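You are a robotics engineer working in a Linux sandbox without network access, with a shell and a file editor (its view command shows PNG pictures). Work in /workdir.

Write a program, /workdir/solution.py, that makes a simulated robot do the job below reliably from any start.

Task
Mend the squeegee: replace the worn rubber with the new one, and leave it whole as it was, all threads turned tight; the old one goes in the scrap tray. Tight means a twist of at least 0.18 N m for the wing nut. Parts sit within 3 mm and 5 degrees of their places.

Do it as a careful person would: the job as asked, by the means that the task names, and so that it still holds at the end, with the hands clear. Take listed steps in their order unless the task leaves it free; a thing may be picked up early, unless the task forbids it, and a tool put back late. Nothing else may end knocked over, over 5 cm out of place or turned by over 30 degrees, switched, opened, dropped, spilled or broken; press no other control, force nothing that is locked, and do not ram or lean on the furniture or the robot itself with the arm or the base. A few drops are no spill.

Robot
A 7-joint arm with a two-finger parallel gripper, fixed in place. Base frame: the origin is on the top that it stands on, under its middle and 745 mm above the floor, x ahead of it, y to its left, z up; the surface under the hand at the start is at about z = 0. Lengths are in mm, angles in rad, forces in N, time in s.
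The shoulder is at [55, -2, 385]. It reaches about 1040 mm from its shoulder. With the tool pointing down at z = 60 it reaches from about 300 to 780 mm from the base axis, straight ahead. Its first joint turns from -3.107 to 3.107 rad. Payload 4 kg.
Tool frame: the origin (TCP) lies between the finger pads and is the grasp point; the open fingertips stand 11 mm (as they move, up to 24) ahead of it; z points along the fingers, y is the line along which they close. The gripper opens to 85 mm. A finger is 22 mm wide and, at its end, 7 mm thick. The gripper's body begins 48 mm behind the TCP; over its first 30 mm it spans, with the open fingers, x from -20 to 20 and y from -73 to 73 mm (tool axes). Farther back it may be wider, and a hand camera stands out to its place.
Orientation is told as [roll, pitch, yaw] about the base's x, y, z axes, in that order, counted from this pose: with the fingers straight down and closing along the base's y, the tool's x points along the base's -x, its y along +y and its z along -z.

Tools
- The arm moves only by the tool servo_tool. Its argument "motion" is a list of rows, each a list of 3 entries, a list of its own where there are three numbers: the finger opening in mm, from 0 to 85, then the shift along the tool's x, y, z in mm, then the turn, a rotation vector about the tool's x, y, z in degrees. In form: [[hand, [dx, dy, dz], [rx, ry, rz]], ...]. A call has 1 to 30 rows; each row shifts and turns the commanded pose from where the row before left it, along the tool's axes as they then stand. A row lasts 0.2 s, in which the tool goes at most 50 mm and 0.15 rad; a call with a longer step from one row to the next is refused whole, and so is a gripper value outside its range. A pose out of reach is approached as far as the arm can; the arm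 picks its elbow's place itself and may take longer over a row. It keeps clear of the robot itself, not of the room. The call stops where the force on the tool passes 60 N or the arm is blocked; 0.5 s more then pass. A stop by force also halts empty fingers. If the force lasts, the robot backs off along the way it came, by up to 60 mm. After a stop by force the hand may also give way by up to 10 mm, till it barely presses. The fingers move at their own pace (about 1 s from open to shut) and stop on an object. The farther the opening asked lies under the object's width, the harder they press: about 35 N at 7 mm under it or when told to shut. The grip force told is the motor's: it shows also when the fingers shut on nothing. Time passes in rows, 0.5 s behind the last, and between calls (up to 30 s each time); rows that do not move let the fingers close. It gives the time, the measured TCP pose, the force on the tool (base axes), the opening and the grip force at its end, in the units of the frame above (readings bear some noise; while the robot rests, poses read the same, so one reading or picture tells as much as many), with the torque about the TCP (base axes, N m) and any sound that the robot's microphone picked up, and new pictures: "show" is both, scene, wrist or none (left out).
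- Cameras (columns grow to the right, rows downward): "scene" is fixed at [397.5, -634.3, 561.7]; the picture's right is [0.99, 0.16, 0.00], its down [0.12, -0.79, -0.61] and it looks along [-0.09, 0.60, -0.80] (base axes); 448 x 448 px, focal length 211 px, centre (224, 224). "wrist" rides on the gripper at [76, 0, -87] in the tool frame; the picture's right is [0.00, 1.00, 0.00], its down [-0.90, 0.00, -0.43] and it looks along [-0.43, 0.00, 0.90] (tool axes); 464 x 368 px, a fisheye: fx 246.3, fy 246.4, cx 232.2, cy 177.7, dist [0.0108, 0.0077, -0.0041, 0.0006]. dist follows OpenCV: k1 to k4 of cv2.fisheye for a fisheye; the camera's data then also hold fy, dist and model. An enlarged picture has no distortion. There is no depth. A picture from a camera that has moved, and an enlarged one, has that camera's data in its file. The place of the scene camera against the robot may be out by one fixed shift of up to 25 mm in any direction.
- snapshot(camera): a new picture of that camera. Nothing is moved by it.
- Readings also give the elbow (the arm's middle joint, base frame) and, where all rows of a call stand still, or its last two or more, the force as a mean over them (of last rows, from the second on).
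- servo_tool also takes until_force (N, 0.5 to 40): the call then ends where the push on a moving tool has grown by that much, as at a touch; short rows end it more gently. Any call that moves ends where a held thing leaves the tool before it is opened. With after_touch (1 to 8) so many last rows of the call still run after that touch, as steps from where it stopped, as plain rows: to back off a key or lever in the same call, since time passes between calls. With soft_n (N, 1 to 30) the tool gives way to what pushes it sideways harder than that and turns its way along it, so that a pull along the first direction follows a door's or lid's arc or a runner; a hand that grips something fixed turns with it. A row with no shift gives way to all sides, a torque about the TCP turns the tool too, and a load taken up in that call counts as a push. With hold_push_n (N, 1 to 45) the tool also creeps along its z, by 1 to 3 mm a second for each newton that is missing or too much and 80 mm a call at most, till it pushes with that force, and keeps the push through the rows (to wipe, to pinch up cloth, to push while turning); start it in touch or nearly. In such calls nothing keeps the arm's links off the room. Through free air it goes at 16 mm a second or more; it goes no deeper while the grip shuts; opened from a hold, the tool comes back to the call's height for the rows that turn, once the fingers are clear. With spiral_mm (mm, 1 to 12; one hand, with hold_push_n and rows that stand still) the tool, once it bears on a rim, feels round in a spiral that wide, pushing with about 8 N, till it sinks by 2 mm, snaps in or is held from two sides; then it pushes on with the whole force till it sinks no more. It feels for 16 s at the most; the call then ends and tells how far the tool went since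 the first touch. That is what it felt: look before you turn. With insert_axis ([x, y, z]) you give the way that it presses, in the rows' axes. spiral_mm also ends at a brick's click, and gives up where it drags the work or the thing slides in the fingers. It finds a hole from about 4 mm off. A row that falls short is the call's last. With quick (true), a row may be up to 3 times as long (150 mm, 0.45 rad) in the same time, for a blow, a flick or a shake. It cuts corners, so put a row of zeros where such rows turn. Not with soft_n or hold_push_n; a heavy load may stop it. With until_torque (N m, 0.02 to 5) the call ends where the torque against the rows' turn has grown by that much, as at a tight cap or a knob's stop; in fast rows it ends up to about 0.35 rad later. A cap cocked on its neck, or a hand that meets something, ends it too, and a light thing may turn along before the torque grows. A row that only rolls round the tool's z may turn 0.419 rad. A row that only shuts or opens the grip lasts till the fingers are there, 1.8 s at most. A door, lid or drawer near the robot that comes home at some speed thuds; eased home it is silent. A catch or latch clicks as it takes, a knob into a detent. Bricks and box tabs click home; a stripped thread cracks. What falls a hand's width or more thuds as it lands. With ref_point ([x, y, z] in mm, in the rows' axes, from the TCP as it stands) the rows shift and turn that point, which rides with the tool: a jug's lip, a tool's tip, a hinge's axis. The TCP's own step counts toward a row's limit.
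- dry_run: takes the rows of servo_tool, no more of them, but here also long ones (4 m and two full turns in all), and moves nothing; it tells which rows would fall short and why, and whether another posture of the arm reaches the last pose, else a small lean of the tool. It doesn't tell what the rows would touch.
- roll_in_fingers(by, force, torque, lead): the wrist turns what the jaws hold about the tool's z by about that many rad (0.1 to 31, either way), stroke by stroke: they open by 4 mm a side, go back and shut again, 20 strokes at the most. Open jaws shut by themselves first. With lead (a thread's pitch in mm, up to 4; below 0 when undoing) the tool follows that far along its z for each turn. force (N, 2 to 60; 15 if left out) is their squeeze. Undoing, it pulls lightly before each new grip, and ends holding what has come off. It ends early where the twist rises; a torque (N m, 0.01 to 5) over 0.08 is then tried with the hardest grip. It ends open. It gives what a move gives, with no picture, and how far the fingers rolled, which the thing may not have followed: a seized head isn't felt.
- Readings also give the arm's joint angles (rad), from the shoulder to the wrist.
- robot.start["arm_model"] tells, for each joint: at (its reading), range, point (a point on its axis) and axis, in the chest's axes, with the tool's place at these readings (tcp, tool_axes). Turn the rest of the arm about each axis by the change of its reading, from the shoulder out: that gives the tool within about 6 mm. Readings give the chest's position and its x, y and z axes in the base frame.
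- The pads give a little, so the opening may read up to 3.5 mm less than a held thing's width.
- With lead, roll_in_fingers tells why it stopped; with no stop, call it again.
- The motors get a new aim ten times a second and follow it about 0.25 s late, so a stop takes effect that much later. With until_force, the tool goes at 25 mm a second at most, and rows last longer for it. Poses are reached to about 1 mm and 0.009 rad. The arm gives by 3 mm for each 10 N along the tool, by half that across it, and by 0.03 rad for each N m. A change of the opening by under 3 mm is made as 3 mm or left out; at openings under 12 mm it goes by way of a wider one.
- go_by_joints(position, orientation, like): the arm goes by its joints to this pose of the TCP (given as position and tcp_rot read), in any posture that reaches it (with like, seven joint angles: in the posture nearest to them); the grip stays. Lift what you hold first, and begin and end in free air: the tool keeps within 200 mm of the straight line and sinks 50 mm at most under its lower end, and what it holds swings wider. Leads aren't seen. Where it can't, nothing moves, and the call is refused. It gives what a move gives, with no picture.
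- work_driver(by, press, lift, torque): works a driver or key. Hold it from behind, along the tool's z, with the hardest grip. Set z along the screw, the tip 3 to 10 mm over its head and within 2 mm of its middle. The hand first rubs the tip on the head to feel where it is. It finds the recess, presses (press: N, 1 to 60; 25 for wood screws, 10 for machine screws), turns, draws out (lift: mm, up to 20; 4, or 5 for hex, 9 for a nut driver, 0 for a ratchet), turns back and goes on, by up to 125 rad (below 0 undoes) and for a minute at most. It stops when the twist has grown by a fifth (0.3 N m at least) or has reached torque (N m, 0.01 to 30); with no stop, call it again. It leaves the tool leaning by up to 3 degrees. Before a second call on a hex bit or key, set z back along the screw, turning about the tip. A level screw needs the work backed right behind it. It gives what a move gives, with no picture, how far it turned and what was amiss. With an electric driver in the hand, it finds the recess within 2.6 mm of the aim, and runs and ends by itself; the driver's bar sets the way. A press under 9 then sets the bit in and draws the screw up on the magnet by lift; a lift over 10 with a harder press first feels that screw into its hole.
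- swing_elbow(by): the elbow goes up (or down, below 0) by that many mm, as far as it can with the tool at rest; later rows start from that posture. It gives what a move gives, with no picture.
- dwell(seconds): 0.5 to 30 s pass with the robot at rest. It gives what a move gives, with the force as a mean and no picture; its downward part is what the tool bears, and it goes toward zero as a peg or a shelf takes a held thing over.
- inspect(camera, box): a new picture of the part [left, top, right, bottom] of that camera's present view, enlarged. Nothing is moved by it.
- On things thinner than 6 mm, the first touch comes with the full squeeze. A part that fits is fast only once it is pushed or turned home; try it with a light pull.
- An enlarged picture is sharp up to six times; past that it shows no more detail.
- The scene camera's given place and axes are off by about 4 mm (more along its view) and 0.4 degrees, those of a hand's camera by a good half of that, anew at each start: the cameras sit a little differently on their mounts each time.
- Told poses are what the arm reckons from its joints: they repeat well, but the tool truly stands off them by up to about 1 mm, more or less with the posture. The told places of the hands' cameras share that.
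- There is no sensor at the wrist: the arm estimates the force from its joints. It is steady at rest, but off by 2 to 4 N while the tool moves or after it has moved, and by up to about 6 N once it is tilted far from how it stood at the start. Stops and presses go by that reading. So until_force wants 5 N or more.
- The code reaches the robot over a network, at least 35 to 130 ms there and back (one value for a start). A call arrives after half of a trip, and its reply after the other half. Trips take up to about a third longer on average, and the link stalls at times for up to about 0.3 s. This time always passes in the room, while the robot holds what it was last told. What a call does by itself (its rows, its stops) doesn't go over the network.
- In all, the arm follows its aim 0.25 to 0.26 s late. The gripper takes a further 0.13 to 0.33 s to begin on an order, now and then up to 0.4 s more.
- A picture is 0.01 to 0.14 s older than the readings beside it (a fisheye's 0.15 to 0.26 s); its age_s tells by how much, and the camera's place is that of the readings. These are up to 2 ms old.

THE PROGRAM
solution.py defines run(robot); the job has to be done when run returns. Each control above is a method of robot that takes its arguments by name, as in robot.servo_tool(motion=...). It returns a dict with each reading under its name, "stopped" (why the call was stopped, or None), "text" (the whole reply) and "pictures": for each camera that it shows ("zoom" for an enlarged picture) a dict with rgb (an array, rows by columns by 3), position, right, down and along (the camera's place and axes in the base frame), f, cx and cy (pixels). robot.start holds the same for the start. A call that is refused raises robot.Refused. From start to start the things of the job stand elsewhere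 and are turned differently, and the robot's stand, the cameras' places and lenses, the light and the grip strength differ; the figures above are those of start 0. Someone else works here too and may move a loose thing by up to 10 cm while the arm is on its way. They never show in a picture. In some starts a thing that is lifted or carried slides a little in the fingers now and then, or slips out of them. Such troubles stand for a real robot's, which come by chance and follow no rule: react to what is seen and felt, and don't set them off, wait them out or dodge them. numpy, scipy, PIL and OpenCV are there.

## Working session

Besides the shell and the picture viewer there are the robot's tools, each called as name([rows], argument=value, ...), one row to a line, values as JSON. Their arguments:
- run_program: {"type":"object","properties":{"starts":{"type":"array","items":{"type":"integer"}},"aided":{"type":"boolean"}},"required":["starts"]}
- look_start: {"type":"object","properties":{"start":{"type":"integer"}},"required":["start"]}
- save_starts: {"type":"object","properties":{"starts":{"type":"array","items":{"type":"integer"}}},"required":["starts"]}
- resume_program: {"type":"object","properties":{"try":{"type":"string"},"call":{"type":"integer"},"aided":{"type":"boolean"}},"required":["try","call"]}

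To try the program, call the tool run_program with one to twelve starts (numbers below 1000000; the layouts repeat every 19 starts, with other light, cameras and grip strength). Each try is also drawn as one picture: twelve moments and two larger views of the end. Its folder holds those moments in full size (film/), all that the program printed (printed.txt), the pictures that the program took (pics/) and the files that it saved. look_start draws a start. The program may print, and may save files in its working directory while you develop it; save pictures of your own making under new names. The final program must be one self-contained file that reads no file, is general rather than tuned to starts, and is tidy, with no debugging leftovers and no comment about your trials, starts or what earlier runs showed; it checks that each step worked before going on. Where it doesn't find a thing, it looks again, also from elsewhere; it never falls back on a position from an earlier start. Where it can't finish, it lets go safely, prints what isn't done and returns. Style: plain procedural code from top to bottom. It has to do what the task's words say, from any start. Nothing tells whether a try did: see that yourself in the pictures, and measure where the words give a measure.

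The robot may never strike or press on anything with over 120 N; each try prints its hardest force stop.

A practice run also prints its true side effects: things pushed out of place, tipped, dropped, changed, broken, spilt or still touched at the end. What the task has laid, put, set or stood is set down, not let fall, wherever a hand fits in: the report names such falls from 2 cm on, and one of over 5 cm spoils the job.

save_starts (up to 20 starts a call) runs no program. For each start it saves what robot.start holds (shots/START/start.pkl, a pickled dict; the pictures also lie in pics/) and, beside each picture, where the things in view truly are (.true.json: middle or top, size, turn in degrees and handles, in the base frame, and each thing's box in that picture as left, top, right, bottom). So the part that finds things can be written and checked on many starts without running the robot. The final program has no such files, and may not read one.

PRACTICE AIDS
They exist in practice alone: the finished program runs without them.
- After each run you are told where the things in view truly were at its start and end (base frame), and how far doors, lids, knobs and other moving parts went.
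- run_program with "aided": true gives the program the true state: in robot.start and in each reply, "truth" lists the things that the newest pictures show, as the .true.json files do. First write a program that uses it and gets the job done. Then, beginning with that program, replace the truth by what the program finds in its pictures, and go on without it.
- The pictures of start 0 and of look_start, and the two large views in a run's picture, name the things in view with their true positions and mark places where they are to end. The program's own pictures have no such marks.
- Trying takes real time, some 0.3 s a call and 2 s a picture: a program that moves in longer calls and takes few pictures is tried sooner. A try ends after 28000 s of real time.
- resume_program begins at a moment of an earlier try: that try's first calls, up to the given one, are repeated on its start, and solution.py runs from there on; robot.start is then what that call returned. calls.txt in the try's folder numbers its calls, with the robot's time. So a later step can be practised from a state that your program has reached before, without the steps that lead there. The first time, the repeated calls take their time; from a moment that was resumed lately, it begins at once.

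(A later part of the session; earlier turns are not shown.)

```bash
cd /workdir && cat p2.py
```

```text
# Shapes. A shape has edge samples (point, direction, radius if it is the outline of something round, group),
# colour samples (point, colour) and convex solids (planes) that hide what lies behind them.

def shape(groups=(), faces=(), solids=()):
    edges = [np.c_[e[:, :7], np.full(len(e), k)] for k, group in enumerate(groups) for e in group]
    return {"edges": np.vstack([np.zeros((0, 8)), *edges]), "faces": np.vstack([np.zeros((0, 4)), *faces]), "solids": list(solids)}


def placed(part, T):
    edges, faces, back = part["edges"], part["faces"], np.linalg.inv(T)
    return {"edges": np.c_[apply(T, edges[:, :3]), edges[:, 3:6] @ T[:3, :3].T, edges[:, 6:]],
            "faces": np.c_[apply(T, faces[:, :3]), faces[:, 3]], "solids": [planes @ back for planes in part["solids"]]}


def joined(*parts):
    groups = [[p["edges"][p["edges"][:, 7] == k]] for p in parts for k in np.unique(p["edges"][:, 7])]
    return shape(groups, [p["faces"] for p in parts], [s for p in parts for s in p["solids"]])


def solid(points):
    return np.unique(np.round(ConvexHull(points).equations, 6), axis=0)


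def block(xs, ys, zs):
    return solid([[x, y, z] for x in xs for y in ys for z in zs])


def straight(a, b, n, radius=0.0):
    a, b = np.array(a, float), np.array(b, float)
    part = (np.arange(n)[:, None] + 0.5) / n
    return np.c_[a + (b - a) * part, np.tile((b - a) / np.linalg.norm(b - a), (n, 1)), radius * np.ones(n)]


def ring(centre, radius, n):
    a = (np.arange(n) + 0.5) * 2 * math.pi / n
    return np.c_[centre + radius * np.c_[np.cos(a), np.sin(a), 0 * a], -np.sin(a), np.cos(a), 0 * a, 0 * a]


def round_outline(a, b, n, radius):
    return np.vstack([straight(a, b, n, radius), straight(a, b, n, -radius)])


def patch(xs, ys, z, colour):
    return np.array([[x, y, z, colour] for x in xs for y in ys], float)


def slab_shape(name, ys, thickness, bore, lanes, colour, levels):
    """A strip with three holes; its origin is under the middle hole."""
    sides = [straight([-110, y, z], [110, y, z], 22 if z else 11) for y in ys for z in (0, thickness)]
    ends = [straight([x, ys[0], z], [x, ys[1], z], 10 if z else 4) for x in (-110, 110) for z in (0, thickness)]
    holes = [ring([x, 0, thickness], bore, 12) for x in STUDS]
    brim = block((-110.8, 110.8), (ys[0] - 0.8, ys[1] + 0.8), (thickness - 1.2, thickness - 0.6))
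    leans = [turn(a * side, b * side, 0) for a, b in ((0.45, 0), (0.75, 0), (1.57, 0), (0, 0.25)) for side in (-1, 1)]
    stances = [shift(0, 0, z) for z in (0, 20, 42)]
    stances += [shift(0, 0, z) @ T @ shift(0, -np.mean(ys), 0) for T in leans for z in (14, 30, 46)]
    part = shape([sides, ends, holes], [patch((-100, -55, -20, 20, 55, 100), lanes, thickness, colour)],
                 [block((-110, 110), ys, (0, thickness)), brim])
    return dict(part, name=name, width=ys[1] - ys[0], middle=(ys[0] + ys[1]) / 2, span=110, cell=2.5, distance=115, sure=0.55,
                freedom=[6, 6, 12, 0.25, 0.12, 0.05], stances=stances, levels=levels)


def hub_shape():
    """The round part of a wing nut; its origin is the middle of its underside."""
    top, foot = ring([0, 0, HUB], 5.45, 16), ring(STILL, 6.9, 16)
    bore = [ring([0, 0, HUB], 3.2, 24), ring(STILL, 3.2, 24)]
    flanks = round_outline(STILL, [0, 0, HUB], 4, np.linspace(6.7, 5.6, 4))
    return shape([bore, [top, foot, flanks]], [], [solid(np.vstack([top, foot])[:, :3])])


def nut_shape():
    wings = []
    for side in (-1, 1):
        rims = [np.array([[side * x, y, z] for x, z in WING]) for y in (-1.8, 1.8)]
        edges = [straight(a, b, math.ceil(np.linalg.norm(b - a) / 2.5)) for rim in rims for a, b in zip(rim, rim[1:])]
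        wings.append(shape([edges], [], [solid(np.vstack(rims))]))
    nut = joined(hub_shape(), *wings)
    leans = [(0, 0), (0.85, 0), (1.71, 0), (2.0, 0), (2.5, 0), (math.pi, 0), (0, 0.85)]
    rests = [*itertools.product((0, 28, 47), leans), (0, (0, 1.62)), *((28, (a, b)) for a in (1.65, 2.4) for b in (-0.6, 0.6))]
    stances = [raised(turn(*lean, 0), level - apply(turn(*lean, 0), nut["edges"][:, :3])[:, 2].min()) for level, lean in rests]
    core = [[side * x, 0, z] for side in (-1, 1) for x, z in ((4.5, 5), (9, 7), (12, 10), (13.5, 14))]
    return dict(nut, name="a wing nut", span=17, cell=0.7, distance=76, sure=0.56,
                freedom=[3, 3, 3, 0.12, 0.12, 0.12], stances=stances, levels=(0.0, NUT_SEAT), core=core)


def stud_shape():
    """A stud where it comes through the bar; its origin is level with the bar's top."""
    tip = ring([0, 0, STUD_TOP - NUT_SEAT], 2.05, 24)
    return shape([[ring(STILL, 3.35, 64)], [tip, round_outline([0, 0, 1], [0, 0, 6], 6, 3.0)]], [],
                 [solid(np.vstack([ring(STILL, 2.9, 12), ring([0, 0, 6.5], 2.9, 12), tip])[:, :3])])


def body_shape():
    """The squeegee without rubber, bar and nuts; its origin is on the table under the middle stud."""
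    plate = [straight([-110, -14, PLATE], [110, -14, PLATE], 30)] + [straight([x, -14, PLATE], [x, 28, PLATE], 12) for x in (-110, 110)]
    studs = [e for x in STUDS for e in (ring([x, 0, STUD_TOP], 2.05, 12), round_outline([x, 0, 26], [x, 0, STUD_TOP - 2], 10, 3.0))]
    solids = [block((-110, 110), (-14, 85), (16, PLATE)), block((-110, 110), (30, 85), (PLATE, 52))]
    solids += [solid(np.vstack([ring([x, 0, z], 2.9, 8) for z in (PLATE, STUD_TOP)])[:, :3]) for x in STUDS]
    return shape([plate, studs], [patch(np.linspace(-95, 95, 8), (42, 57, 72), 52, ORANGE)], solids)


def tray_shape():
    sides = [straight([-125, y, 25], [125, y, 25], 20) for y in (-55, 55)]
    ends = [straight([x, -45, 25], [x, 45, 25], 10) for x in (-135, 135)]
    faces = [patch(np.linspace(-120, 120, 7), (-47, 47), 22, RED), patch((-127, 127), (-25, 0, 25), 22, RED)]
    return dict(shape([sides, ends], faces), name="the scrap tray", span=135, cell=4.0, distance=200, sure=0.4,
                freedom=[8, 8, 0, 0, 0, 0.06], stances=[np.eye(4)], levels=(0.0,))


def whole_shape():
    """The squeegee as it looks from afar."""
    sides = [straight([-105, y, z], [105, y, z], 20) for y, z in ((-12, NUT_SEAT), (12, NUT_SEAT), (-36, BAR_SEAT))]
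    ends = [straight([x, a, z], [x, b, z], 6) for x in (-110, 110) for a, b, z in ((-12, 12, NUT_SEAT), (-36, -14, BAR_SEAT))]
    faces = [patch(np.linspace(-95, 95, 8), (45, 70), 52, ORANGE), patch((-103, -45, -30, 30, 45, 103), (-5, 5), NUT_SEAT, GREY)]
    return dict(shape([sides, ends], faces), span=110, cell=3.0)


def hand_corners(opening):
    """Corners of the pads, the links and the gripper's body, in the tool frame."""
    tip, gap = tip_length(opening), opening / 2
    pad = [(11, gap, tip), (11, gap + 7, tip), (11, gap, tip - 38), (11, gap + 7, tip - 38)]
    link = [(8, gap + 4, tip - 12), (8, gap + 13, tip - 18), (16, gap + 4, tip - 45), (16, gap + 18, tip - 40),
            (20, 10, -60), (20, 50 + 0.27 * opening, -55)]
    pieces = [[[x * s, y * side, z] for x, y, z in piece for s in (-1, 1)] for piece in (pad, link) for side in (-1, 1)]
    return pieces + [[[x, y, z] for x in (-20, 20) for y in (-45, 45) for z in (-80, -48)]]


def hand_outline(opening):
    """The outermost points of the fingertips, the gripper, the wrist and the camera, in the tool frame."""
    tip, gap = tip_length(opening), opening / 2
    fingers = [(max(11, back / 2.5), gap + np.interp(back, [8, 16, 40], [7, 12, 18]), tip - back) for back in range(0, 41, 8)]
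    rims = [(11, gap, tip), *fingers, (20, 50 + 0.27 * opening, -48), *((40, 40, z) for z in (-85, -130, -240))]
    camera = [[x, y, z] for x in (60, 105) for y in (-45, 45) for z in (-75, -120)]
    return np.array([[x * s, y * side, z] for x, y, z in rims for s in (-1, 0, 1) for side in (-1, 1)] + camera)


GREY, GREEN, ORANGE, RED = range(4)
STUDS = (-75.0, 0.0, 75.0)
TRAY_FLOOR, PLATE, BAR_SEAT, NUT_SEAT, STUD_TOP, HUB = 4.0, 24.0, 33.0, 45.0, 52.8, 9.6
WING = ((6.4, 2.2), (11.7, 4.4), (16.8, 11.9), (16.2, 16.5), (14.5, 18.4), (11.0, 18.5), (9.5, 17.0), (5.3, 9.4))
BAR = slab_shape("the clamp bar", (-12, 12), 12, 3.4, (-6, 6), GREY, (0.0, BAR_SEAT))
NEW_RUBBER = slab_shape("the new rubber", (-36, 14), 9, 3.5, (-28, -11, 8), GREEN, (0.0, PLATE))
OLD_RUBBER = slab_shape("the worn rubber", (-36, 14), 9, 3.5, (-11, 8), ORANGE, (0.0, TRAY_FLOOR, PLATE))
NUT = nut_shape()
STUD = stud_shape()
BODY = body_shape()
WHOLE = whole_shape()
TRAY = tray_shape()


# Seeing.

eyes = {}


def set_up_cameras(pictures):
    """Notes where the cameras are, and their colour cast, as most of the room is grey."""
    for camera, picture in pictures.items():
        rgb = picture["rgb"].reshape(-1, 3).astype(np.float32) + 1
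        rgb = rgb[rgb.mean(1) > np.median(rgb.mean(1))]
        eyes[camera] = {"gains": np.median(rgb.mean(1, keepdims=True) / rgb, axis=0), "error": np.eye(4)}
        eyes[camera]["wide"] = make_view(picture, camera)
    eyes["wrist"]["in tool"] = np.linalg.inv(here()) @ eyes["wrist"]["wide"]["told"]


def make_view(picture, camera):
    axes = Rotation.from_matrix(np.c_[picture["right"], picture["down"], picture["along"]]).as_matrix()
    return {"rgb": cv2.GaussianBlur(picture["rgb"].astype(np.float32) * eyes[camera]["gains"], (0, 0), 0.9),
            "camera": camera, "told": pose(picture["position"], axes), "f": picture["f"],
            "middle": np.array([picture["cx"], picture["cy"]]) - 0.5, "fisheye": picture.get("model") == "fisheye",
            "hidden": [solid(apply(here(), piece)) for piece in hand_corners(arm["reply"]["grip_width"])]}


def wide_view(camera):
    arm["reply"] = arm["robot"].dwell(seconds=0.5)
    return make_view(arm["robot"].snapshot(camera=camera)["pictures"][camera], camera)


def look(points, camera="wrist"):
    """An enlarged view that holds the points."""
    arm["reply"] = arm["robot"].dwell(seconds=0.5)
    wide = eyes[camera]["wide"]
    pixels = project(dict(wide, told=here() @ eyes[camera]["in tool"]) if camera == "wrist" else wide, points)
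    size = np.array(wide["rgb"].shape[1::-1])
    low = np.clip(pixels.min(0) - 4, 0, size - 40)
    high = np.clip(pixels.max(0) + 4, low + 40, size)
    reply = arm["robot"].inspect(camera=camera, box=[int(edge) for edge in (*low, *high)])
    return make_view(reply["pictures"]["zoom"], camera)


def dyed(view, points):
    """The view with red and blue swapped within the outline of the points."""
    hull = cv2.convexHull(np.clip(project(view, points), -9999, 9999).astype(np.int32))
    mask = cv2.fillConvexPoly(np.zeros(view["rgb"].shape[:2], np.uint8), hull, 1)
    return dict(view, rgb=np.where(mask[..., None], view["rgb"][..., ::-1], view["rgb"]))


def around(T, radius):
    return ring(T[:3, 3], radius, 16)[:, :3]


def camera_of(view):
    return view["told"] @ eyes[view["camera"]]["error"]


def project(view, points):
    p = apply(np.linalg.inv(camera_of(view)), points)
    depth = np.maximum(p[..., 2:], 1e-3)
    if view["fisheye"]:
        aside = np.linalg.norm(p[..., :2], axis=-1, keepdims=True) + 1e-9
        depth = aside / np.arctan2(aside, p[..., 2:])
    return view["middle"] + view["f"] * p[..., :2] / depth


def sample(view, points):
    """The colours at a grid of points in space."""
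    pixels = np.clip(project(view, points), -9, 9999).astype(np.float32)
    return cv2.remap(view["rgb"], pixels, None, cv2.INTER_LINEAR, borderMode=cv2.BORDER_REPLICATE)


def colour_classes(rgb):
    r, g, b = np.moveaxis(rgb + 4.0, -1, 0)
    grey = np.maximum(np.maximum(r, g), b) < 1.45 * np.minimum(np.minimum(r, g), b)
    green, orange = (g > 1.25 * r) & (g > 1.1 * b), (r > 1.22 * g) & (r > 1.65 * b) & (g > 1.3 * b)
    return np.stack([grey, green, orange, (r > 2.0 * g) & (g < 1.35 * b)]).astype(np.float32)


def unhidden(points, eye, solids):
    clear = np.ones(len(points), bool)
    for planes in solids:
        rate = (eye - points) @ planes[:, :3].T
        cross = -(points @ planes[:, :3].T + planes[:, 3] + 0.15) / np.where(np.abs(rate) < 1e-9, 1e-9, rate)
        clear &= np.where(rate <= -1e-9, cross, 0.0).max(1, initial=0.0) >= np.where(rate > -1e-9, cross, 1.0).min(1)
    return clear


def in_picture(view, points):
    pixels = project(view, points)
    return np.all((pixels > 3) & (pixels < np.array(view["rgb"].shape[1::-1]) - 4), axis=-1)


def visible(part, T, view, framed=True):
    """The part's samples that the view shows, in the base frame. Edges gain their normal across the line of sight."""
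    world, eye = placed(part, T), camera_of(view)[:3, 3]
    edges, faces = world["edges"], world["faces"]
    across = np.cross(edges[:, 3:6], edges[:, :3] - eye) / np.linalg.norm(edges[:, :3] - eye, axis=1, keepdims=True)
    sine = np.linalg.norm(across, axis=1, keepdims=True) + 1e-9
    edges = np.c_[edges[:, :3] + edges[:, 6:7] * across / sine, edges[:, 3:6], across / sine, edges[:, 7]][sine[:, 0] > 0.2]
    faces = faces[(eye - faces[:, :3]) @ T[:3, 2] > 0.3 * np.linalg.norm(eye - faces[:, :3], axis=1)]
    points = np.vstack([edges[:, :3], faces[:, :3]])
    keep = unhidden(points, eye, world["solids"] + (view["hidden"] if framed else []))
    if framed:
        keep &= in_picture(view, points)
    return edges[keep[:len(edges)]], faces[keep[len(edges):]]


def edge_offsets(view, edges, reach):
    """For each edge sample, how far off (mm) the picture's likeliest edge lies, and a weight from 0 to 1."""
    points, along, across = edges[:, :3], edges[:, 3:6], edges[:, 6:9]
    pixel = np.median(np.linalg.norm(points - camera_of(view)[:3, 3], axis=1)) / view["f"]
    reach = max(reach, 1.2 * pixel)
    pixel = max(pixel, reach / 12)
    steps = np.arange(-math.ceil(2.2 * reach / pixel) - 2, math.ceil(2.2 * reach / pixel) + 3) * pixel
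    lines = [sample(view, (points + side * pixel * along)[:, None] + steps[:, None] * across[:, None]) for side in (-1.5, 0, 1.5)]
    profile = sum(lines) / 3
    slope = np.linalg.norm(profile[:, 2:] - profile[:, :-2], axis=2) / 2
    sideways = np.linalg.norm(lines[2] - lines[0], axis=2)[:, 1:-1] / 3
    strength = edge_strength(slope, profile[:, 1:-1]) * (slope ** 2 / (slope ** 2 + sideways ** 2 + 1e-6)) ** 2
    before, peak, after = slope[:, :-2], slope[:, 1:-1], slope[:, 2:]
    offset = steps[2:-2] + pixel * np.clip((after - before) / np.maximum(4 * peak - 2 * before - 2 * after, 1e-6), -0.5, 0.5)
    weight = strength[:, 1:-1] * ((peak >= before) & (peak > after)) * np.exp(-0.5 * (offset / reach) ** 2)
    best = np.arange(len(points)), (weight * peak ** 0.3).argmax(1)
    return offset[best], weight[best]


def edge_strength(slope, rgb):
    return np.tanh((slope / (rgb.mean(-1) + 40) / 0.03) ** 1.5)


def refine(part, guess, views, freedom, reaches):
    """Fits the part's edges to the views. freedom tells how far (mm, rad; part's axes) the guess may be out."""
    T = guess
    for reach in reaches:
        H = np.diag((np.array(freedom) + 1e-6) ** -2.0)
        pull = -H @ untwist(np.linalg.inv(guess) @ T)
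        for view in views:
            edges, _ = visible(part, T, view)
            if len(edges):
                offset, weight = edge_offsets(view, edges, reach)
                normal = edges[:, 6:9] @ T[:3, :3]
                J = np.c_[normal, np.cross(apply(np.linalg.inv(T), edges[:, :3]), normal)]
                H = H + J.T @ (J * weight[:, None]) / (2 * reach) ** 2
                pull = pull + J.T @ (weight * offset) / (2 * reach) ** 2
        T = T @ twist(np.linalg.solve(H, pull))
    return T


def core_shows(part, T, views):
    """Whether the part's core looks grey in all views, and is seen from the side in one: end-on it would match any corner."""
    rays = [T[:3, 3] - camera_of(view)[:3, 3] for view in views]
    return (all(colour_classes(sample(view, apply(T, [part["core"]])))[GREY].mean() > 0.3 for view in views)
            and any(abs(ray @ T[:3, 0]) < 0.93 * np.linalg.norm(ray) for ray in rays))


def agreement(part, T, views, reach=0.35):
    """How well the views bear out the part at this pose, from 0 to 1. Each group of edges has to be there."""
    if "core" in part and not core_shows(part, T, views):
        return 0.0
    weights, groups, colours = [], [], []
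    for view in views:
        edges, faces = visible(part, T, view)
        if len(edges):
            weights += list(edge_offsets(view, edges, reach)[1])
            groups += list(edges[:, 9])
        if len(faces):
            colours += list(colour_classes(sample(view, faces[None, :, :3])[0])[faces[:, 3].astype(int), np.arange(len(faces))])
    weights, groups = np.array(weights), np.array(groups)
    means = [weights[groups == k].mean() + 0.01 for k in set(groups) if np.sum(groups == k) >= 5]
    if not means or len(part["faces"]) and not colours:
        return 0.0
    return float(np.exp(np.mean(np.log(means))) * min(1.0, len(weights) / 30) * (np.mean(colours) if colours else 1.0))


def plan_maps(view, centre, cells, cell):
    """The view laid on a level plane: twelve maps of edges by direction, then one for each colour."""
    ticks = (np.arange(3 * (2 * cells + 1)) - 3 * cells - 1) * cell / 3
    grid = centre + np.stack(np.broadcast_arrays(ticks[None], ticks[:, None], 0.0), -1)
    rgb, inside, kernel = cv2.GaussianBlur(sample(view, grid), (0, 0), 0.7), in_picture(view, grid), np.ones((3, 3))
    gx, gy = (cv2.Sobel(rgb, cv2.CV_32F, d, 1 - d, scale=0.125) for d in (1, 0))
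    xx, yy, xy = (gx * gx).sum(2), (gy * gy).sum(2), (gx * gy).sum(2)
    slope, normal = np.sqrt(xx + yy), np.arctan2(2 * xy, xx - yy)
    strength = edge_strength(slope, rgb) * (slope > 0.7 * cv2.dilate(slope, kernel)) * inside
    edges = np.stack([cv2.dilate(strength * np.maximum(-np.cos(normal - k * math.pi / 6), 0) ** 3, kernel) for k in range(12)])
    maps = np.concatenate([edges - 0.5 * edges.mean(0), colour_classes(rgb) * inside]).astype(np.float32)
    return np.stack([cv2.GaussianBlur(m, (0, 0), 2.0)[1::3, 1::3] for m in maps])


def sweep(part, guesses, view, reach, cell, count):
    """Slides each guess level by up to reach, and gives the likeliest distinct poses."""
    centre, eye = np.mean([T[:3, 3] for T in guesses], axis=0), camera_of(view)[:3, 3]
    slack = math.ceil(reach / cell)
    size = math.ceil(1.5 * np.linalg.norm(part["edges"][:, :3], axis=1).max() / cell)
    windows = np.lib.stride_tricks.sliding_window_view(plan_maps(view, centre, slack + size, cell), (2 * slack + 1,) * 2, axis=(1, 2))

    def on_plane(points):
        return (eye + (points - eye) * (centre[2] - eye[2]) / (points[:, 2:] - eye[2]) - centre)[:, :2] / cell

    def mean_map(layers, samples):
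        x, y = np.clip(np.round(on_plane(samples[:, :3])).astype(int) + size, 0, 2 * size).T
        return windows[layers.astype(int), y, x].mean(0)

    found = []
    for T in guesses:
        edges, faces = visible(part, T, view, framed=False)
        if len(part["faces"]) and not len(faces):
            continue
        way = on_plane(edges[:, :3] + edges[:, 3:6]) - on_plane(edges[:, :3])
        layers = np.round(np.arctan2(way[:, 1], way[:, 0]) * 12 / math.pi) % 12
        groups = [edges[:, 9] == k for k in set(edges[:, 9])]
        score = np.exp(np.mean([np.log(np.maximum(mean_map(layers[g], edges[g]), 0) + 0.08) for g in groups], axis=0))
        if len(faces):
            score *= mean_map(12 + faces[:, 3], faces)
        peaks = np.argwhere((score >= cv2.dilate(score, np.ones((3, 3)))) & (score > 0.6 * score.max()))
        for y, x in peaks[np.argsort(-score[tuple(peaks.T)])[:3]]:
            step = (np.array([x, y]) - slack) * cell * (T[2, 3] - eye[2]) / (centre[2] - eye[2])
            found.append((score[y, x], shift(*step, 0) @ T))
    chosen, marks = [], part["edges"][::7, :3]
    for _, T in sorted(found, key=first, reverse=True):
        if len(chosen) < count and all(np.abs(apply(T, marks) - apply(other, marks)).max() > 3.5 * cell for other in chosen):
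            chosen.append(T)
    return chosen


def spun(part, T, stances=(np.eye(4),)):
    """Guesses for a part near T that may be turned any way about the vertical."""
    return [flat(T[:3, 3], a) @ stance for stance in stances for a in np.arange(0, 2 * math.pi, 2.6 * part["cell"] / part["span"])]


def polish(part, T, views, freedom, reach):
    """Fits, and fits again from places near by while that agrees better. Gives the agreement and the pose."""
    def fitted(guess):
        found = refine(part, guess, views, freedom, np.geomspace(reach, 0.3, 7))
        return agreement(part, found, views), found

    best, nudges = fitted(T), [twist(side * step) for step in np.diag(freedom) if step.any() for side in (-0.5, 0.5)]
    for _ in range(4):
        other = max((fitted(best[1] @ nudge) for nudge in nudges), key=first)
        if other[0] < best[0] + 0.02:
            break
        best = other
    return best


def best_fit(part, guesses, view, reach, cell, freedom, tries=8):
    """Sweeps and fits the likeliest places. Gives the agreement and the pose."""
    fits = [refine(part, T, [view], freedom, np.geomspace(1.3 * cell, 0.4, 7)) for T in sweep(part, guesses, view, reach, cell, tries)]
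    fits.sort(key=lambda T: -agreement(part, T, [view], 0.6))
    return max((polish(part, T, [view], freedom, cell) for T in fits[:2]), key=first, default=(0.0, guesses[0]))


def colour_spots(view, colour):
    """Places within the arm's reach that show a patch of this colour, the clearest first."""
    ticks = np.arange(-900, 901, 6.0)
    grid = np.stack(np.broadcast_arrays(ticks[None], ticks[:, None], 25.0), -1)
    mask = colour_classes(sample(view, grid))[colour] * in_picture(view, grid).astype(np.float32)
    score = cv2.GaussianBlur(mask, (0, 0), 8) - cv2.GaussianBlur(mask, (0, 0), 32)
    peaks = (score >= cv2.dilate(score, np.ones((25, 25)))) & (score > 0.06) & (np.linalg.norm(grid, axis=2) < 950)
    return [shift(x, y, 0) for x, y, _ in grid[peaks][np.argsort(-score[peaks])]]
```

```bash
cd /workdir && cat p3.py
```

```text
# Getting about. The bench's frame is the squeegee's: x along the bar, y toward the handle and the card behind it.

bench = {}
STAND = [block((-115, 120), (-160, 160), (0, 110)), block((-20, 140), (-80, 80), (0, 450))]
KEEP_OUT, KNUCKLES = block((-160, 148), (-236, 236), (-50, 170)), [[0, y, -42] for y in (-48, 0, 48)]
JIG = [block((-138, 138), (-24, 112), (0, 16)), block((-127, -111), (12, 100), (0, 34)), block((111, 127), (12, 100), (0, 34))]
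CARD = solid([[x, y, z] for x in (-320, 380) for y, z in ((120, 0), (210, 275), (450, 275), (450, 0))])
HANDLE = list(itertools.product((-115, 115), (28, 100), (PLATE, 52)))
STATION = shape(solids=[*JIG, *BODY["solids"], CARD])
CARRY_HEIGHT = STUD_TOP + 6


def at(x, y, z):
    return bench["frame"] @ shift(x, y, z)


def on_bench(T):
    return np.linalg.inv(bench["frame"]) @ T


def in_work_area(T):
    x, y, z = on_bench(T)[:3, 3]
    return -540 < x < 500 and -350 < y < 150 and -8 < z < 90 and 180 < np.linalg.norm(T[:2, 3] - arm["shoulder"][:2]) < 920


def loose_solids(but):
    return [planes for thing in bench["things"] if thing is not but for planes in placed(thing, thing["pose"])["solids"]]


def obstacles(but):
    return STAND + placed(STATION, bench["frame"])["solids"] + loose_solids(but)


def gaps(points, solids):
    """About how far the points keep from each solid."""
    return np.array([(points @ planes[:, :3].T + planes[:, 3]).max(1).min() for planes in solids])


def leeway(T):
    """How far the arm is from what it can't do: reach farther, fold closer, meet its stand, or pass over its shoulder."""
    wrist = wrist_centre(T)
    folded = np.linalg.norm([*wrist[:2], max(wrist[2], 0.0)]) - 256 + min(wrist[2] + 70, 0.0) / 4
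    return np.r_[714 - np.linalg.norm(wrist), folded, gaps(apply(T, KNUCKLES), [KEEP_OUT]), np.linalg.norm(wrist - 420 * UP) - 375]


def hand_track(T, opening):
    """Points of the hand at this pose and on its way in."""
    return np.vstack([apply(T @ shift(0, 0, -back), hand_outline(opening)) for back in (0, 4, 12, 24)])


def clearance(T, opening, solids):
    points = hand_track(T, opening)
    return min(points[:, 2].min(), gaps(points, solids).min())


def strain(T, opening, solids):
    """What speaks against a pose of the hand: its reach, the last joint's range and things in the way."""
    return np.maximum(4 - leeway(T), 0).sum() + 0.1 * wrist_roll(T) ** 4 + 3 * max(0.0, 1 - clearance(T, opening, solids))


def over(T, distance):
    """A pose of the open hand that points at T from that distance and lies along it, as upright as may be."""
    solids, out = obstacles(None), math.atan2(*(T[:2, 3] - arm["shoulder"][:2])[::-1])
    options = [(lean, flat(T[:3, 3], out) @ turn(0, -lean, 0) @ upright(STILL, yaw_of(T) - out + side) @ shift(0, 0, -distance))
               for lean in np.arange(-6, 13) * 0.05 for side in (0, math.pi)]
    return min(options, key=lambda option: 10 * abs(option[0]) + strain(option[1], 85, solids))[1]


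def load_points():
    """Points of the held thing, in the tool frame."""
    return apply(arm["load"]["hold"], arm["load"]["edges"][:, :3]) if arm["load"] else np.zeros((0, 3))


def way_to(T, hand):
    """Poses that lead up, across and down to T, no higher and no wider than the things on the way ask."""
    A, step, ways = here(), 25.0 if arm["load"] else 40.0, []
    solids, points = obstacles(arm["load"]), np.vstack([hand_outline(hand), load_points()])

    def room(P):
        return np.r_[gaps(apply(P, points), solids), leeway(P)]

    wanted = np.minimum(4, np.minimum(room(A), room(T)) - 0.5)
    for rise, bulge in sorted(itertools.product((0, 15, 35, 70, 120), (0, 30, 70, 120)), key=sum):
        high_a, high_b = (raised(P, max(A[2, 3], T[2, 3]) + rise - P[2, 3]) for P in (A, T))
        across = route(high_a, high_b, step, bulge)
        lack = np.maximum(wanted - np.min([room(P) for P in (high_a, *across)], axis=0), 0).sum()
        if not near(high_a, high_b, 12, 0.2):
            lack += max(0.0, 32 - min(apply(P, points)[:, 2].min() for P in (high_a, *across)))
        up, down = ([] if near(P, Q, 1, 1) else line(P, Q, step) for P, Q in ((A, high_a), (high_b, T)))
        ways.append((20 * lack + rise + bulge, up + across + down))
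        if lack < 0.1:
            break
    return min(ways, key=first)[1]


def go_to(T, hand):
    """Tells whether the hand got to the pose."""
    if not run_rows(rows_through(way_to(T, hand), hand)) and not near(here(), T, 3, 0.03):
        move(T)
    return near(here(), T, 5, 0.06)


def untangle():
    """Raises an elbow that has swung low. If the wrist or shoulder has turned over, takes up the usual posture high above the table."""
    if arm["reply"]["elbow"][2] < 500 and abs(arm["reply"]["joint angles"][2]) > 0.6:
        with contextlib.suppress(arm["robot"].Refused):
            arm["reply"] = arm["robot"].swing_elbow(by=200)
    joints = arm["reply"]["joint angles"]
    if joints[1] > 0 and abs(joints[6] - present_roll()) < 1.5:
        return False
    T = facing(at(0, -150, 280)[:3, 3], 0.0)
    go_to(T, arm["hand"])
    if near(here(), T, 60, 4):
        with contextlib.suppress(arm["robot"].Refused):
            arm["reply"] = arm["robot"].go_by_joints(position=T[:3, 3].tolist(), orientation=[0.0, 0.0, lean_and_yaw(T)[1]],
                                                     like=[bearing(T), 0.6, 0.0, 1.4, 0.0, 1.15, 0.0])
    return True


def travel(T):
    """Takes the open hand to the pose, or as far above it as the things there ask."""
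    solids = obstacles(None)
    untangle()
    go_to(min((raised(T, dz) for dz in range(0, 100, 5)), key=lambda P: P[2, 3] + 20 * max(0.0, 5 - clearance(P, 85, solids))), 85)


# Finding things. A thing is a shape with the pose where it was seen last.

def spot_squeegee():
    """Looks with both cameras and yields where the squeegee seems to be; between looks the hand goes elsewhere, feeling its way."""
    lookout = raised(here(), max(0.0, 350 - here()[2, 3]))
    for swing in (0.0, 0.25, -0.25, 0.5, -0.5):
        for camera in ("scene", "wrist"):
            move(raised(turn(0, 0, swing) @ lookout, 80 if swing else 0), **({"until_force": 15} if swing else {}))
            spots = colour_spots(wide_view(camera), ORANGE)[:3]
            fits = [best_fit(WHOLE, spun(WHOLE, spot, [shift(0, -50, 0)]), look(around(spot, 200), camera),
                             90, 3.0, [8, 8, 12, 0, 0, 0.06]) for spot in spots]
            score, T = max(fits, key=first, default=(0.0, None))
            if score > 0.42:
                yield flat([*T[:2, 3], 0], yaw_of(T))


def find_squeegee():
    for guess in spot_squeegee():
        bench.update(frame=guess, things=[])
        travel(over(at(0, -30, 0) @ turn(0, 0, math.pi / 2), 280))
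        score, T = best_fit(WHOLE, spun(WHOLE, guess), look(around(at(0, 0, 40), 190)), 70, 3.0, [8, 8, 5, 0, 0, 0.06])
        if score > 0.45:
            bench["frame"] = flat([*T[:2, 3], 0], yaw_of(T))
            return
    raise RuntimeError("the squeegee is nowhere to be seen")


def assembly(rubber, *, bar=False, nuts=False):
    """The shape of the squeegee with these parts on it."""
    parts = [placed(rubber, shift(0, 0, PLATE))] if rubber else []
    parts += [placed(BAR, shift(0, 0, BAR_SEAT))] if bar else []
    return joined(*parts, *([placed(hub_shape(), shift(x, 0, NUT_SEAT)) for x in STUDS] if nuts else [BODY]))


def calibrate():
    """Looks at the squeegee from four sides, which tells both where it is and how the hand's camera is mounted."""
    model, guess, views, sights = assembly(OLD_RUBBER, bar=True, nuts=True), bench["frame"], [], []
    marks = np.array([[x, 0, NUT_SEAT + HUB] for x in STUDS] + [[x, y, 40] for x in (-100, 100) for y in (-25, 12)])
    sides = [upright(at(0, 0, 125)[:3, 3], yaw_of(guess) + 0.3 + k * math.pi / 2) for k in range(4)]
    for T in sorted(sides, key=wrist_roll, reverse=present_roll() > 0):
        travel(T)
        view = look(apply(guess, 1.15 * marks))
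        score, seen = best_fit(model, [guess @ shift(0, 0, z) @ turn(0, 0, a) for z in (-6, 0, 6) for a in (-0.03, 0, 0.03)],
                               view, 22, 1.5, [5, 5, 5, 0.004, 0.004, 0.02], 3)
        if score > 0.45:
            views.append(view)
            sights.append(project(view, apply(seen, marks)))
    if len(views) < 3:
        raise RuntimeError("the squeegee can't be made out well enough")

    def misses(x):
        eyes["wrist"]["error"], bench["frame"] = twist(x[:6]), guess @ flat([x[6], x[7], 0], x[8])
        errors = [(project(view, apply(bench["frame"], marks)) - sight).ravel() * 280 / view["f"] for view, sight in zip(views, sights)]
        return np.concatenate([*errors, x[:6] / [2, 2, 4, 0.004, 0.004, 0.004]])

    misses(least_squares(misses, np.zeros(9), x_scale=[1, 1, 1, 0.01, 0.01, 0.01, 1, 1, 0.01]).x)


def measure_squeegee(model):
    """The squeegee has play in its jig. Measures it anew from both ends, and checks that it looks like the model."""
    views = []
    for T in sorted((upright(at(0, 0, 115)[:3, 3], yaw_of(bench["frame"]) + side) for side in (0, math.pi)), key=wrist_roll):
        travel(T)
        views.append(look(apply(bench["frame"], [[x, y, 40] for x in (-115, 115) for y in (-40, 40)])))
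    score, T = polish(model, bench["frame"], views, [2.5, 2.5, 0, 0, 0, 0.015], 2.0)
    if score < 0.35:
        raise RuntimeError("the squeegee doesn't look as it should")
    bench["frame"] = T


def look_around(T, radius):
    """An enlarged view of the place. The handle is dyed in it, so that it isn't taken for the worn rubber."""
    return dyed(look(around(T, radius)), apply(bench["frame"], HANDLE))


def study(thing, guess):
    """Looks closely at the place from two sides; from the front if the thing leans or lies close by the squeegee.

    Gives how well the thing fits there, and its pose."""
    span, cell, distance, solids = thing["span"], thing["cell"], thing["distance"], obstacles(None)
    for _ in range(3):
        x, y, z = on_bench(guess)[:3, 3]
        from_front = tilt_of(guess) > 0.3 and y < span / 2 or abs(x) < 140 and -65 < y < 0 and z < 15
        T, views = over(at(x, y - 0.9 * distance, z) if from_front else guess, distance), []
        sides = [T @ shift(0, side * (25 + 0.3 * distance), 0) for side in (-1, 1)]
        for P in (min(sides, key=lambda P: strain(P, 85, solids) + 0.02 * on_bench(P)[1, 3]), T):
            travel(P)
            views.append(look_around(raised(guess, 8), span + 20 * cell))
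        level = pose(STILL, guess[:3, :3])
        _, found = best_fit(thing, spun(thing, guess, [level]), views[1], 24 * cell, cell, thing["freedom"])
        score, found = at_rest(thing, *polish(thing, found, views, thing["freedom"], cell), views)
        settled = np.linalg.norm(found[:3, 3] - guess[:3, 3]) < 8 * cell and abs(found[:3, 0] @ guess[:3, 0]) > 0.96
        if settled or score < 0.5 * thing["sure"] or not in_work_area(found):
            break
        guess = found
    return score, found


def at_rest(thing, score, T, views):
    """A thing that seems about level, at a height where it can rest, is taken to rest there unless that fits worse."""
    level = min(thing["levels"], key=lambda z: abs(z - T[2, 3]))
    if tilt_of(T) > 0.25 or abs(level - T[2, 3]) > 4 * thing["cell"]:
        return score, T
    freedom = np.multiply(thing["freedom"], [1, 1, 0, 0, 0, 1])
    resting = polish(thing, flat([*T[:2, 3], level], yaw_of(T)), views, freedom, thing["cell"])
    return resting if resting[0] > score - 0.07 else (score, T)


def is_other(thing, T):
    return any(other is not thing and other["name"] == thing["name"] and near(other["pose"], T, 16, 4) for other in bench["things"])


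def search(thing):
    """Goes over the table piece by piece, outward from where the thing was, and yields the likely poses."""
    cell = 1.4 * thing["cell"]
    x, y, _ = on_bench(thing["pose"])[:3, 3]
    offsets = sorted(itertools.product(range(-5, 6), repeat=2), key=np.linalg.norm)
    tiles = [at(x + 85 * cell * i, y + 85 * cell * j, 0) for i, j in offsets]
    for tile in list(filter(in_work_area, tiles))[:40]:
        x, y, _ = on_bench(tile)[:3, 3]
        travel(over(at(x, min(y, -160), 0), 260))
        view = look_around(raised(tile, 20), 60 * cell + thing["span"])
        guesses = sweep(thing, spun(thing, tile, thing["stances"]), view, 50 * cell, cell, 16)
        fits = [refine(thing, T, [view], thing["freedom"], np.geomspace(1.3 * cell, 0.4, 7)) for T in guesses]
        scored = [(agreement(thing, T, [view], 0.6), T) for T in fits if not is_other(thing, T)]
        for score, T in sorted(scored, key=first, reverse=True)[:3]:
            if score > 0.65 * thing["sure"]:
                yield T


def locate(thing, hints=()):
    """Looks for the thing where it was last, then at the hints, and else all over the table. Tells whether it was found."""
    for guess in itertools.chain([thing["pose"]], hints, search(thing)):
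        score, T = study(thing, guess)
        if score > thing["sure"] and in_work_area(T) and not is_other(thing, T):
            alike_both_ways = thing.get("middle") == 0
            thing["pose"] = T @ turn(0, 0, math.pi) if alike_both_ways and T[:3, 0] @ thing["pose"][:3, 0] < 0 else T
            return True
    return False


def find(thing, hints=()):
    if not locate(thing, hints):
        raise RuntimeError(f"{thing['name']} can't be found")
    return thing["pose"]


def add_thing(part, T):
    bench["things"].append(dict(part, pose=T, misses=[]))
    return bench["things"][-1]


def discover(part, colour):
    """Finds a thing for the first time, beginning where its colour shows."""
    travel(over(at(0, -120, 0) @ turn(0, 0, math.pi / 2), 300))
    spots = [spot for camera in ("wrist", "scene") for spot in list(filter(in_work_area, colour_spots(wide_view(camera), colour)))[:2]]
    thing = add_thing(part, spots[0] if spots else at(0, -150, 0))
    find(thing, spots[1:])
    return thing


def bare_place(x, y, half_x, half_y):
    """The place nearest to the wanted one where the table is bare for so far to each side."""
    travel(over(at(x, y, 0) @ turn(0, 0, math.pi / 2), 220))
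    view, cell = wide_view("wrist"), 3.0
    xs, ys = np.meshgrid(np.arange(-330, 331, cell), np.arange(-330, -20, cell))
    grid = apply(bench["frame"], np.stack([xs, ys, 0 * xs], -1))
    rgb = cv2.GaussianBlur(sample(view, grid), (0, 0), 0.8)
    light = rgb.mean(2) + 20
    rough = cv2.morphologyEx(light, cv2.MORPH_GRADIENT, np.ones((3, 3))) > 0.12 * light
    busy = rough | (light < 0.55 * np.median(light)) | (colour_classes(rgb)[GREY] == 0) | ~in_picture(view, grid)
    for thing in bench["things"]:
        for px, py, _ in apply(on_bench(thing["pose"]), thing["edges"][::4, :3]):
            busy |= np.hypot(xs - px, ys - py) < 6
    busy = np.pad(busy[1:-1, 1:-1], 1, constant_values=True).astype(np.float32)
    window = (2 * round(half_x / cell) + 1, 2 * round(half_y / cell) + 1)
    crowd = cv2.boxFilter(busy, -1, window, normalize=False, borderType=cv2.BORDER_REPLICATE)
< truncated lines 305-490 >
... the slab to one of the goals, or else to a spare place. Tells whether it was laid at a goal."""
    spare = bare_place(-90, -170, 125, 50)
    S, solids, width = find(slab), obstacles(slab), slab["width"]
    opening, spares = width + (7 if by_studs(S) else 11), [spare @ turn(0, 0, a) for a in (0, math.pi)]

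    def easiest(places, grasp):
        return min(((strain(T @ grasp, width, solids), T) for T in places), key=first)

    grasps = [(cost + strain(S @ G, opening, solids) + min(easiest(goals, G)[0], 25 + easiest(spares, G)[0]), G, opening,
               (width - 5, width + 3)) for cost, G in slab_grasps(slab) if clearance(S @ G, opening, solids) > -2.5]
    if not grasps or wedged(slab) or tilt_of(S) > 1.1:
        rake(slab)
        return False
    if not take(slab, grasps) or not draw_up(slab):
        return False
    (effort, goal), (_, spare) = (easiest(places, np.linalg.inv(slab["hold"])) for places in (goals, spares))
    laid = effort < 30 and hover(slab, goal) and (slide_on_studs if by_studs(goal) else set_down)(slab, goal)
    if laid or lift(CARRY_HEIGHT) and hover(slab, spare) and set_down(slab, spare):
        let_go(width + 6)
    give_up_load()
    return laid


# The wing nuts. The fingers take a nut by its wings, with the TCP at NUT_GRIP above its underside.

NUT_GRIP, NUT_FREE, PITCH = 36.0, 51.3, 1.0
FIRM_TWIST = 0.33  # N m: the 0.18 asked for, and room for the noise of the reading


def on_stud(N):
    x, y, z = on_bench(N)[:3, 3]
    return tilt_of(N) < 0.3 and z > NUT_SEAT - 3 and min(math.hypot(x - stud, y) for stud in STUDS) < 3.5


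def take_by_wings(nut, level):
    nut["pose"] = flat([*nut["pose"][:2, 3], level], yaw_of(nut["pose"]))
    grasps = [upright([0, 0, NUT_GRIP], side) for side in (0, math.pi)]
    return take(nut, [(abs(wrist_roll(nut["pose"] @ G)), G, 16, (2.0, 5.2)) for G in grasps])


def stroke(grip_point, way, pace=0.4, **options):
    """One stroke on a nut, undoing (way 1) or doing up (-1), after a new grip if the wrist needs one.

    The grip point follows the thread. Gives the reason of a stop, or None."""
    if way * present_roll() > 0.6:
        stop = run_rows([[42.0, STILL, STILL], *roll_rows(-way * math.pi, 0, 42)])
        centring = rows_through([upright(grip_point, lean_and_yaw(here())[1])], 42)
        stop = stop or run_rows([*centring, [42.0, STILL, STILL], [0.0, STILL, STILL]])
        if stop or not on_wings():
            return stop or "no grip"
    before = present_roll()
    angle = way * math.pi / 2 - before
    stop = run_rows(roll_rows(angle, angle * PITCH / (2 * math.pi), 0, pace), **options)
    grip_point[2] = max(grip_point[2] + (present_roll() - before) * PITCH / (2 * math.pi), NUT_SEAT + NUT_GRIP)
    return stop


def on_wings():
    return 2.0 < arm["reply"]["grip_width"] < 6.5


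def felt_twist():
    return arm["reply"]["wrist_torque"][2]


def sight_stud(nut, seat):
    """With the nut in the fingers near the stud: how well the nut fits, its pose, and the same for the stud."""
    view = look(np.vstack([apply(here(), load_points()), around(seat, 8)]))
    nut_score, N = polish(NUT, here() @ nut["hold"], [view], [1.5, 1.0, 0, 0, 0, 0], 1.0)
    beside = dict(view, hidden=view["hidden"] + placed(NUT, N)["solids"])
    return (nut_score, N, *polish(STUD, seat, [beside], [2, 2, 0, 0, 0, 0], 1.2))


def comes_off():
    """Raises the held nut a little and leads it along the bar. If the stud still holds it, it goes back."""
    engaged = here()
    move(raised(engaged, 4.5))
    if move(shift(*(14 * bench["frame"][:3, 0])) @ here(), 2, until_force=9) and holding():
        move(engaged, 2)
        return False
    return True


def unscrew(nut):
    """Takes the nut off its stud and lifts it. Lets go if it doesn't come free."""
    if not take_by_wings(nut, nut["pose"][2, 3]):
        return
    grip_point = nut["pose"][:3, 3] + NUT_GRIP * UP
    for enough in NUT_FREE + NUT_GRIP + PITCH * np.array([0.7, 2.2]):
        while grip_point[2] < enough and on_wings() and not stroke(grip_point, 1):
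            pass
        if grip_point[2] < enough or not on_wings():
            break
        nut["hold"] = np.linalg.inv(upright([0, 0, here()[2, 3] - NUT_FREE], 0))
        if comes_off():
            lift(CARRY_HEIGHT + 6)
            return
    let_go(42)


def nut_grasps(nut):
    """Poses of the hand on the wings' faces or across their tips, from any side, and last for a pinch on whatever shows.

    Each comes with its drawback, opening and widths. The farther the hand is from the nut's axis, the harder the nut is to stand up."""
    choices = itertools.product(range(4), np.arange(32) * 0.1, (0, -0.18, 0.18), (0, -4, 4, -7, 7), (12, 14.5))
    for quarter, angle, roll, aside, height in choices:
        way_in = nut["pose"] @ flat([0, 0, height], quarter * math.pi / 2) @ turn(0, angle, 0) @ turn(roll, 0, 0)
        drawback = 6 * angle + 25 * (angle > 1.55) + 20 * abs(roll) + abs(aside) + height
        if quarter % 2:
            yield drawback + 5, way_in @ upright([aside, 0, 18], 0), 43, (32, 39)
        elif angle < 1.2 and not roll:
            yield drawback, way_in @ upright([aside, 0, 24], 0), 14, (2.0, 5.0)
    low, high = outline(nut).min(0), outline(nut).max(0)
    x, y, _ = (low + high) / 2
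    for side, back, rise in itertools.product((-math.pi / 2, math.pi / 2), np.arange(0, high[1] - y + 8.5), (0, 1.2, 2.4)):
        if abs(y - back) > 15 or min(abs(x - stud) for stud in STUDS) > 28:
            yield 70 + back + rise, upright(at(x, y - back, low[2] + rise + tip_length(48))[:3, 3], yaw_of(bench["frame"]) + side), 48, (7, 40)


def between_pads(nut, T, margin):
    """How wide the part of the nut is that lies between the pads, at least so far from their edges."""
    x, y, z = apply(np.linalg.inv(T) @ nut["pose"], nut["edges"][:, :3]).T
    covered = y[(np.abs(x) < 11 - margin) & (z < tip_length(35) - margin)]
    return np.ptp(covered) if len(covered) else 0.0


def free_grasps(nut):
    """The grasps on a loose nut that the hand has room for."""
    lowest = outline(nut)[:, 2].min()
    if lowest < 5:
        nut["pose"] = raised(nut["pose"], -lowest)
    solids, grasps = obstacles(nut), []
    for drawback, T, opening, widths in nut_grasps(nut):
        lean, T = math.pi - tilt_of(T), raised(T, max(0.0, 0.7 - apply(T, hand_outline(opening))[:, 2].min()))
        margins = sum(between_pads(nut, T, margin) > widths[0] for margin in (1, 2, 3)) if lean < 0.75 else 0
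        room = gaps(hand_track(T, opening), solids).min() if margins else 0.0
        if room > 0.5:
            drawback += 60 * max(0.0, lean - 0.5) + (40, 12, 0)[margins - 1] + 6 * max(0.0, 3 - room) + 3 * strain(T, opening, solids)
            grasps.append((drawback, np.linalg.inv(nut["pose"]) @ T, opening, widths))
    return grasps


def pick_up_nut(nut, grasps):
    """Takes a loose nut however it lies, and draws it out from under the squeegee's lip."""
    way_out = shift(*(UP - 25 * bench["frame"][:3, 1])) if wedged(nut) else np.eye(4)
    if take(nut, grasps) and move(way_out @ here(), 4, until_force=15) and holding():
        let_go(nut["gripped"] + 8)
    lift(nut["pose"][2, 3] + 20)


def stand_nut(nut, place):
    """Sets the held nut down as upright as the hand can lean; it leans any way but over the squeegee."""
    lean, solids, options = min(math.pi - tilt_of(nut["hold"]), 1.08), obstacles(nut), []
    for yaw in np.arange(-6, 6 if lean < 0.4 else 1) * math.pi / 6:
        T = flat(STILL, yaw_of(bench["frame"]) + yaw) @ turn(0, lean, 0) @ upright(STILL, 0)
        points = apply(T, load_points())
        T[:3, 3] = place[:3, 3] - [*points[:, :2].mean(0), points[:, 2].min()]
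        roll = wrist_roll(T)
        options.append((strain(T, nut["gripped"] + 12, solids) + 3 * lean * abs(roll) + abs(roll - present_roll()), T))
    T = min(options, key=first)[1]
    if carry(raised(T, 34)) and lower(T, 6 + 6 * lean, 6) < 10 and holding():
        let_go(nut["gripped"] + 14)
        nut["pose"] = flat(place[:3, 3], yaw_of(nut["pose"]))
    give_up_load()


def park_nut(nut):
    """Sees to it that the nut stands free on the table, wherever it is now. Tells whether it could be found and reached."""
    for _ in range(12):
        if not locate(nut):
            break
        x, y, z = on_bench(nut["pose"])[:3, 3]
        if tilt_of(nut["pose"]) < 0.15 and abs(z) < 3 and not (abs(x) < 165 and y > -70):
            return True
        room = 24 if tilt_of(nut["pose"]) < 0.5 else 45
        place = bare_place(*nut["parking"], room, room)
        if not locate(nut):
            break
        if on_stud(nut["pose"]):
            unscrew(nut)
        elif grasps := free_grasps(nut):
            pick_up_nut(nut, grasps)
        elif not rake(nut):
            break
        if holding():
            stand_nut(nut, place)
    if on_stud(nut["pose"]):
        raise RuntimeError("a wing nut doesn't come off")
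    return False


def set_on_stud(nut, seat):
    """Takes the standing nut and sets it on the stud's tip. Gives the point to turn it about, or None."""
    place = nut["pose"]
    if not take_by_wings(nut, 0.0):
        return None
    nut["hold"] = np.linalg.inv(upright([0, 0, here()[2, 3]], 0))
    T = facing(seat[:3, 3] + (NUT_FREE - NUT_SEAT + NUT_GRIP) * UP, math.pi / 2)
    if lift(CARRY_HEIGHT) and carry(raised(T, 9) @ shift(-18, 0, 0)):
        nut_score, N, stud_score, S = sight_stud(nut, seat)
        if nut_score > 0.55 and stud_score > 0.4 and near(N, here() @ nut["hold"], 1.8, 1):
            aim = shift(*(S[:2, 3] - N[:2, 3]), NUT_FREE - N[2, 3]) @ here()
            move(raised(aim, 9))
            if lower(aim, 4, 6) < 3 and holding():
                return np.r_[aim[:2, 3], NUT_FREE + NUT_GRIP]
    if lift(CARRY_HEIGHT):
        stand_nut(nut, place)
    return None


def borne_twist():
    """Opens the fingers. The twist that the nut truly bore is by how much the reading falls."""
    loaded = felt_twist()
    grip(16)
    return loaded - felt_twist()


def comes_tight(nut):
    """Turns on in small steps for as long as the nut resists. Tells whether it came tight; if not, the fingers hold it again."""
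    for _ in range(4):
        if felt_twist() < FIRM_TWIST and arm["reply"]["grip_width"] < nut["gripped"] + 0.8:
            run_rows(roll_rows(-0.04, 0, 0))
    for _ in range(12):
        borne = borne_twist()
        if borne > FIRM_TWIST:
            print(f"A wing nut is tight at {borne:.2f} N m.")
            return True
        grip(0)
        if borne < FIRM_TWIST / 3 or not on_wings():
            break
        run_rows(roll_rows(-0.04, 0, 0))
    return False


def screw_down(nut, grip_point):
    """Turns the held nut down its stud. Tells whether it came tight."""
    lags = 0
    for _ in range(26):
        seating = grip_point[2] < NUT_SEAT + NUT_GRIP + 1.8
        stroke(grip_point, -1, 0.11 if seating else 0.4, until_torque=0.3)
        if seating and on_wings() and comes_tight(nut):
            return True
        if arm["reply"]["grip_width"] > 6.5 and lags < 2:
            lags, grip_point[2] = lags + 1, grip_point[2] + 2
            grip(18)
            move(raised(here(), 2))
            grip(0)
        elif not on_wings():
            return False
    return False


# The steps of the job.

def park_slab(slab, x, y):
    for _ in range(8):
        transfer(slab, [bare_place(x, y, 125, slab["width"] / 2 + 20) @ shift(0, -slab["middle"], 0)])
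        S = find(slab)
        if S[2, 3] < 4 and tilt_of(S) < 0.08 and outline(slab)[:, 1].max() < -56:
            return
    raise RuntimeError(f"{slab['name']} can't be set aside")


def scrap(rubber, tray):
    for attempt in range(8):
        T = find(tray)
        laid = transfer(rubber, [T @ turn(0, 0, a) @ shift(0, -rubber["middle"], TRAY_FLOOR) for a in (0, math.pi)])
        points = apply(np.linalg.inv(find(tray)) @ find(rubber), rubber["edges"][:, :3])
        if np.all(np.abs(points) < [135, 55, 22]) and (laid or attempt > 1):
            return
    raise RuntimeError("the worn rubber doesn't get into the tray")


def fit_slab(slab, level, below):
    measure_squeegee(below)
    for _ in range(8):
        transfer(slab, [at(0, 0, level)])
        if near(find(slab), at(0, 0, level), 3.5, 0.06):
            return
        if not near(slab["pose"], at(0, 0, level), 150, 4):
            measure_squeegee(below)
    raise RuntimeError(f"{slab['name']} doesn't go onto the studs")


def fit_nut(nut, x):
    """Screws the nut tight on the stud. Gives False if the nut gets out of reach."""
    for _ in range(7):
        if not park_nut(nut):
            return False
        grip_point = set_on_stud(nut, at(x, 0, NUT_SEAT))
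        if grip_point is not None:
            tight = screw_down(nut, grip_point)
            let_go(42)
            if locate(nut) and tight and on_stud(nut["pose"]) and nut["pose"][2, 3] < NUT_SEAT + 2:
                return True
    raise RuntimeError("a wing nut doesn't come tight")


STEPS = ["take off the wing nuts", "take off the clamp bar", "put the worn rubber in the tray",
         "fit the new rubber", "fit the clamp bar", "screw the wing nuts tight", "check the squeegee"]


def mend(done):
    """Does the job and counts the steps. A nut that strays under the rubber or behind the bar is fetched while these are off."""
    find_squeegee()
    calibrate()
    old, bar = add_thing(OLD_RUBBER, at(0, 0, PLATE)), add_thing(BAR, at(0, 0, BAR_SEAT))
    nuts = [add_thing(dict(NUT, parking=(100 + 0.75 * x, -105)), at(x, 0, NUT_SEAT)) for x in STUDS]
    tray, new = discover(TRAY, RED), discover(NEW_RUBBER, GREEN)
    strays = [nut for nut in nuts if not park_nut(nut)]
    done["steps"] = 1
    park_slab(bar, 95, -175)
    strays = [nut for nut in strays if not park_nut(nut)]
    done["steps"] = 2
    scrap(old, tray)
    for _ in range(3):
        done["steps"] = 3
        if not all(park_nut(nut) for nut in strays):
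            break
        fit_slab(new, PLATE, assembly(None))
        done["steps"] = 4
        fit_slab(bar, BAR_SEAT, assembly(NEW_RUBBER))
        done["steps"] = 5
        if all(fit_nut(nut, x) for nut, x in zip(nuts, STUDS)):
            done["steps"] = 6
            measure_squeegee(assembly(NEW_RUBBER, bar=True, nuts=True))
            return
        done["steps"] = 3
        strays = [nut for nut in nuts if not park_nut(nut)]
        park_slab(bar, 95, -175)
        park_slab(new, -170, -170)
    raise RuntimeError("a wing nut can't be found or reached")


def run(robot):
    begin(robot)
    set_up_cameras(robot.start["pictures"])
    done = {"steps": 0}
    try:
        mend(done)
        print("The squeegee is mended.")
    except (RuntimeError, ValueError, robot.Refused) as trouble:
        print(f"Stopped, because {trouble}. Not done: {', '.join(STEPS[done['steps']:])}.")
        give_up_load()
    move(raised(here(), max(0.0, 220 - here()[2, 3])))
```

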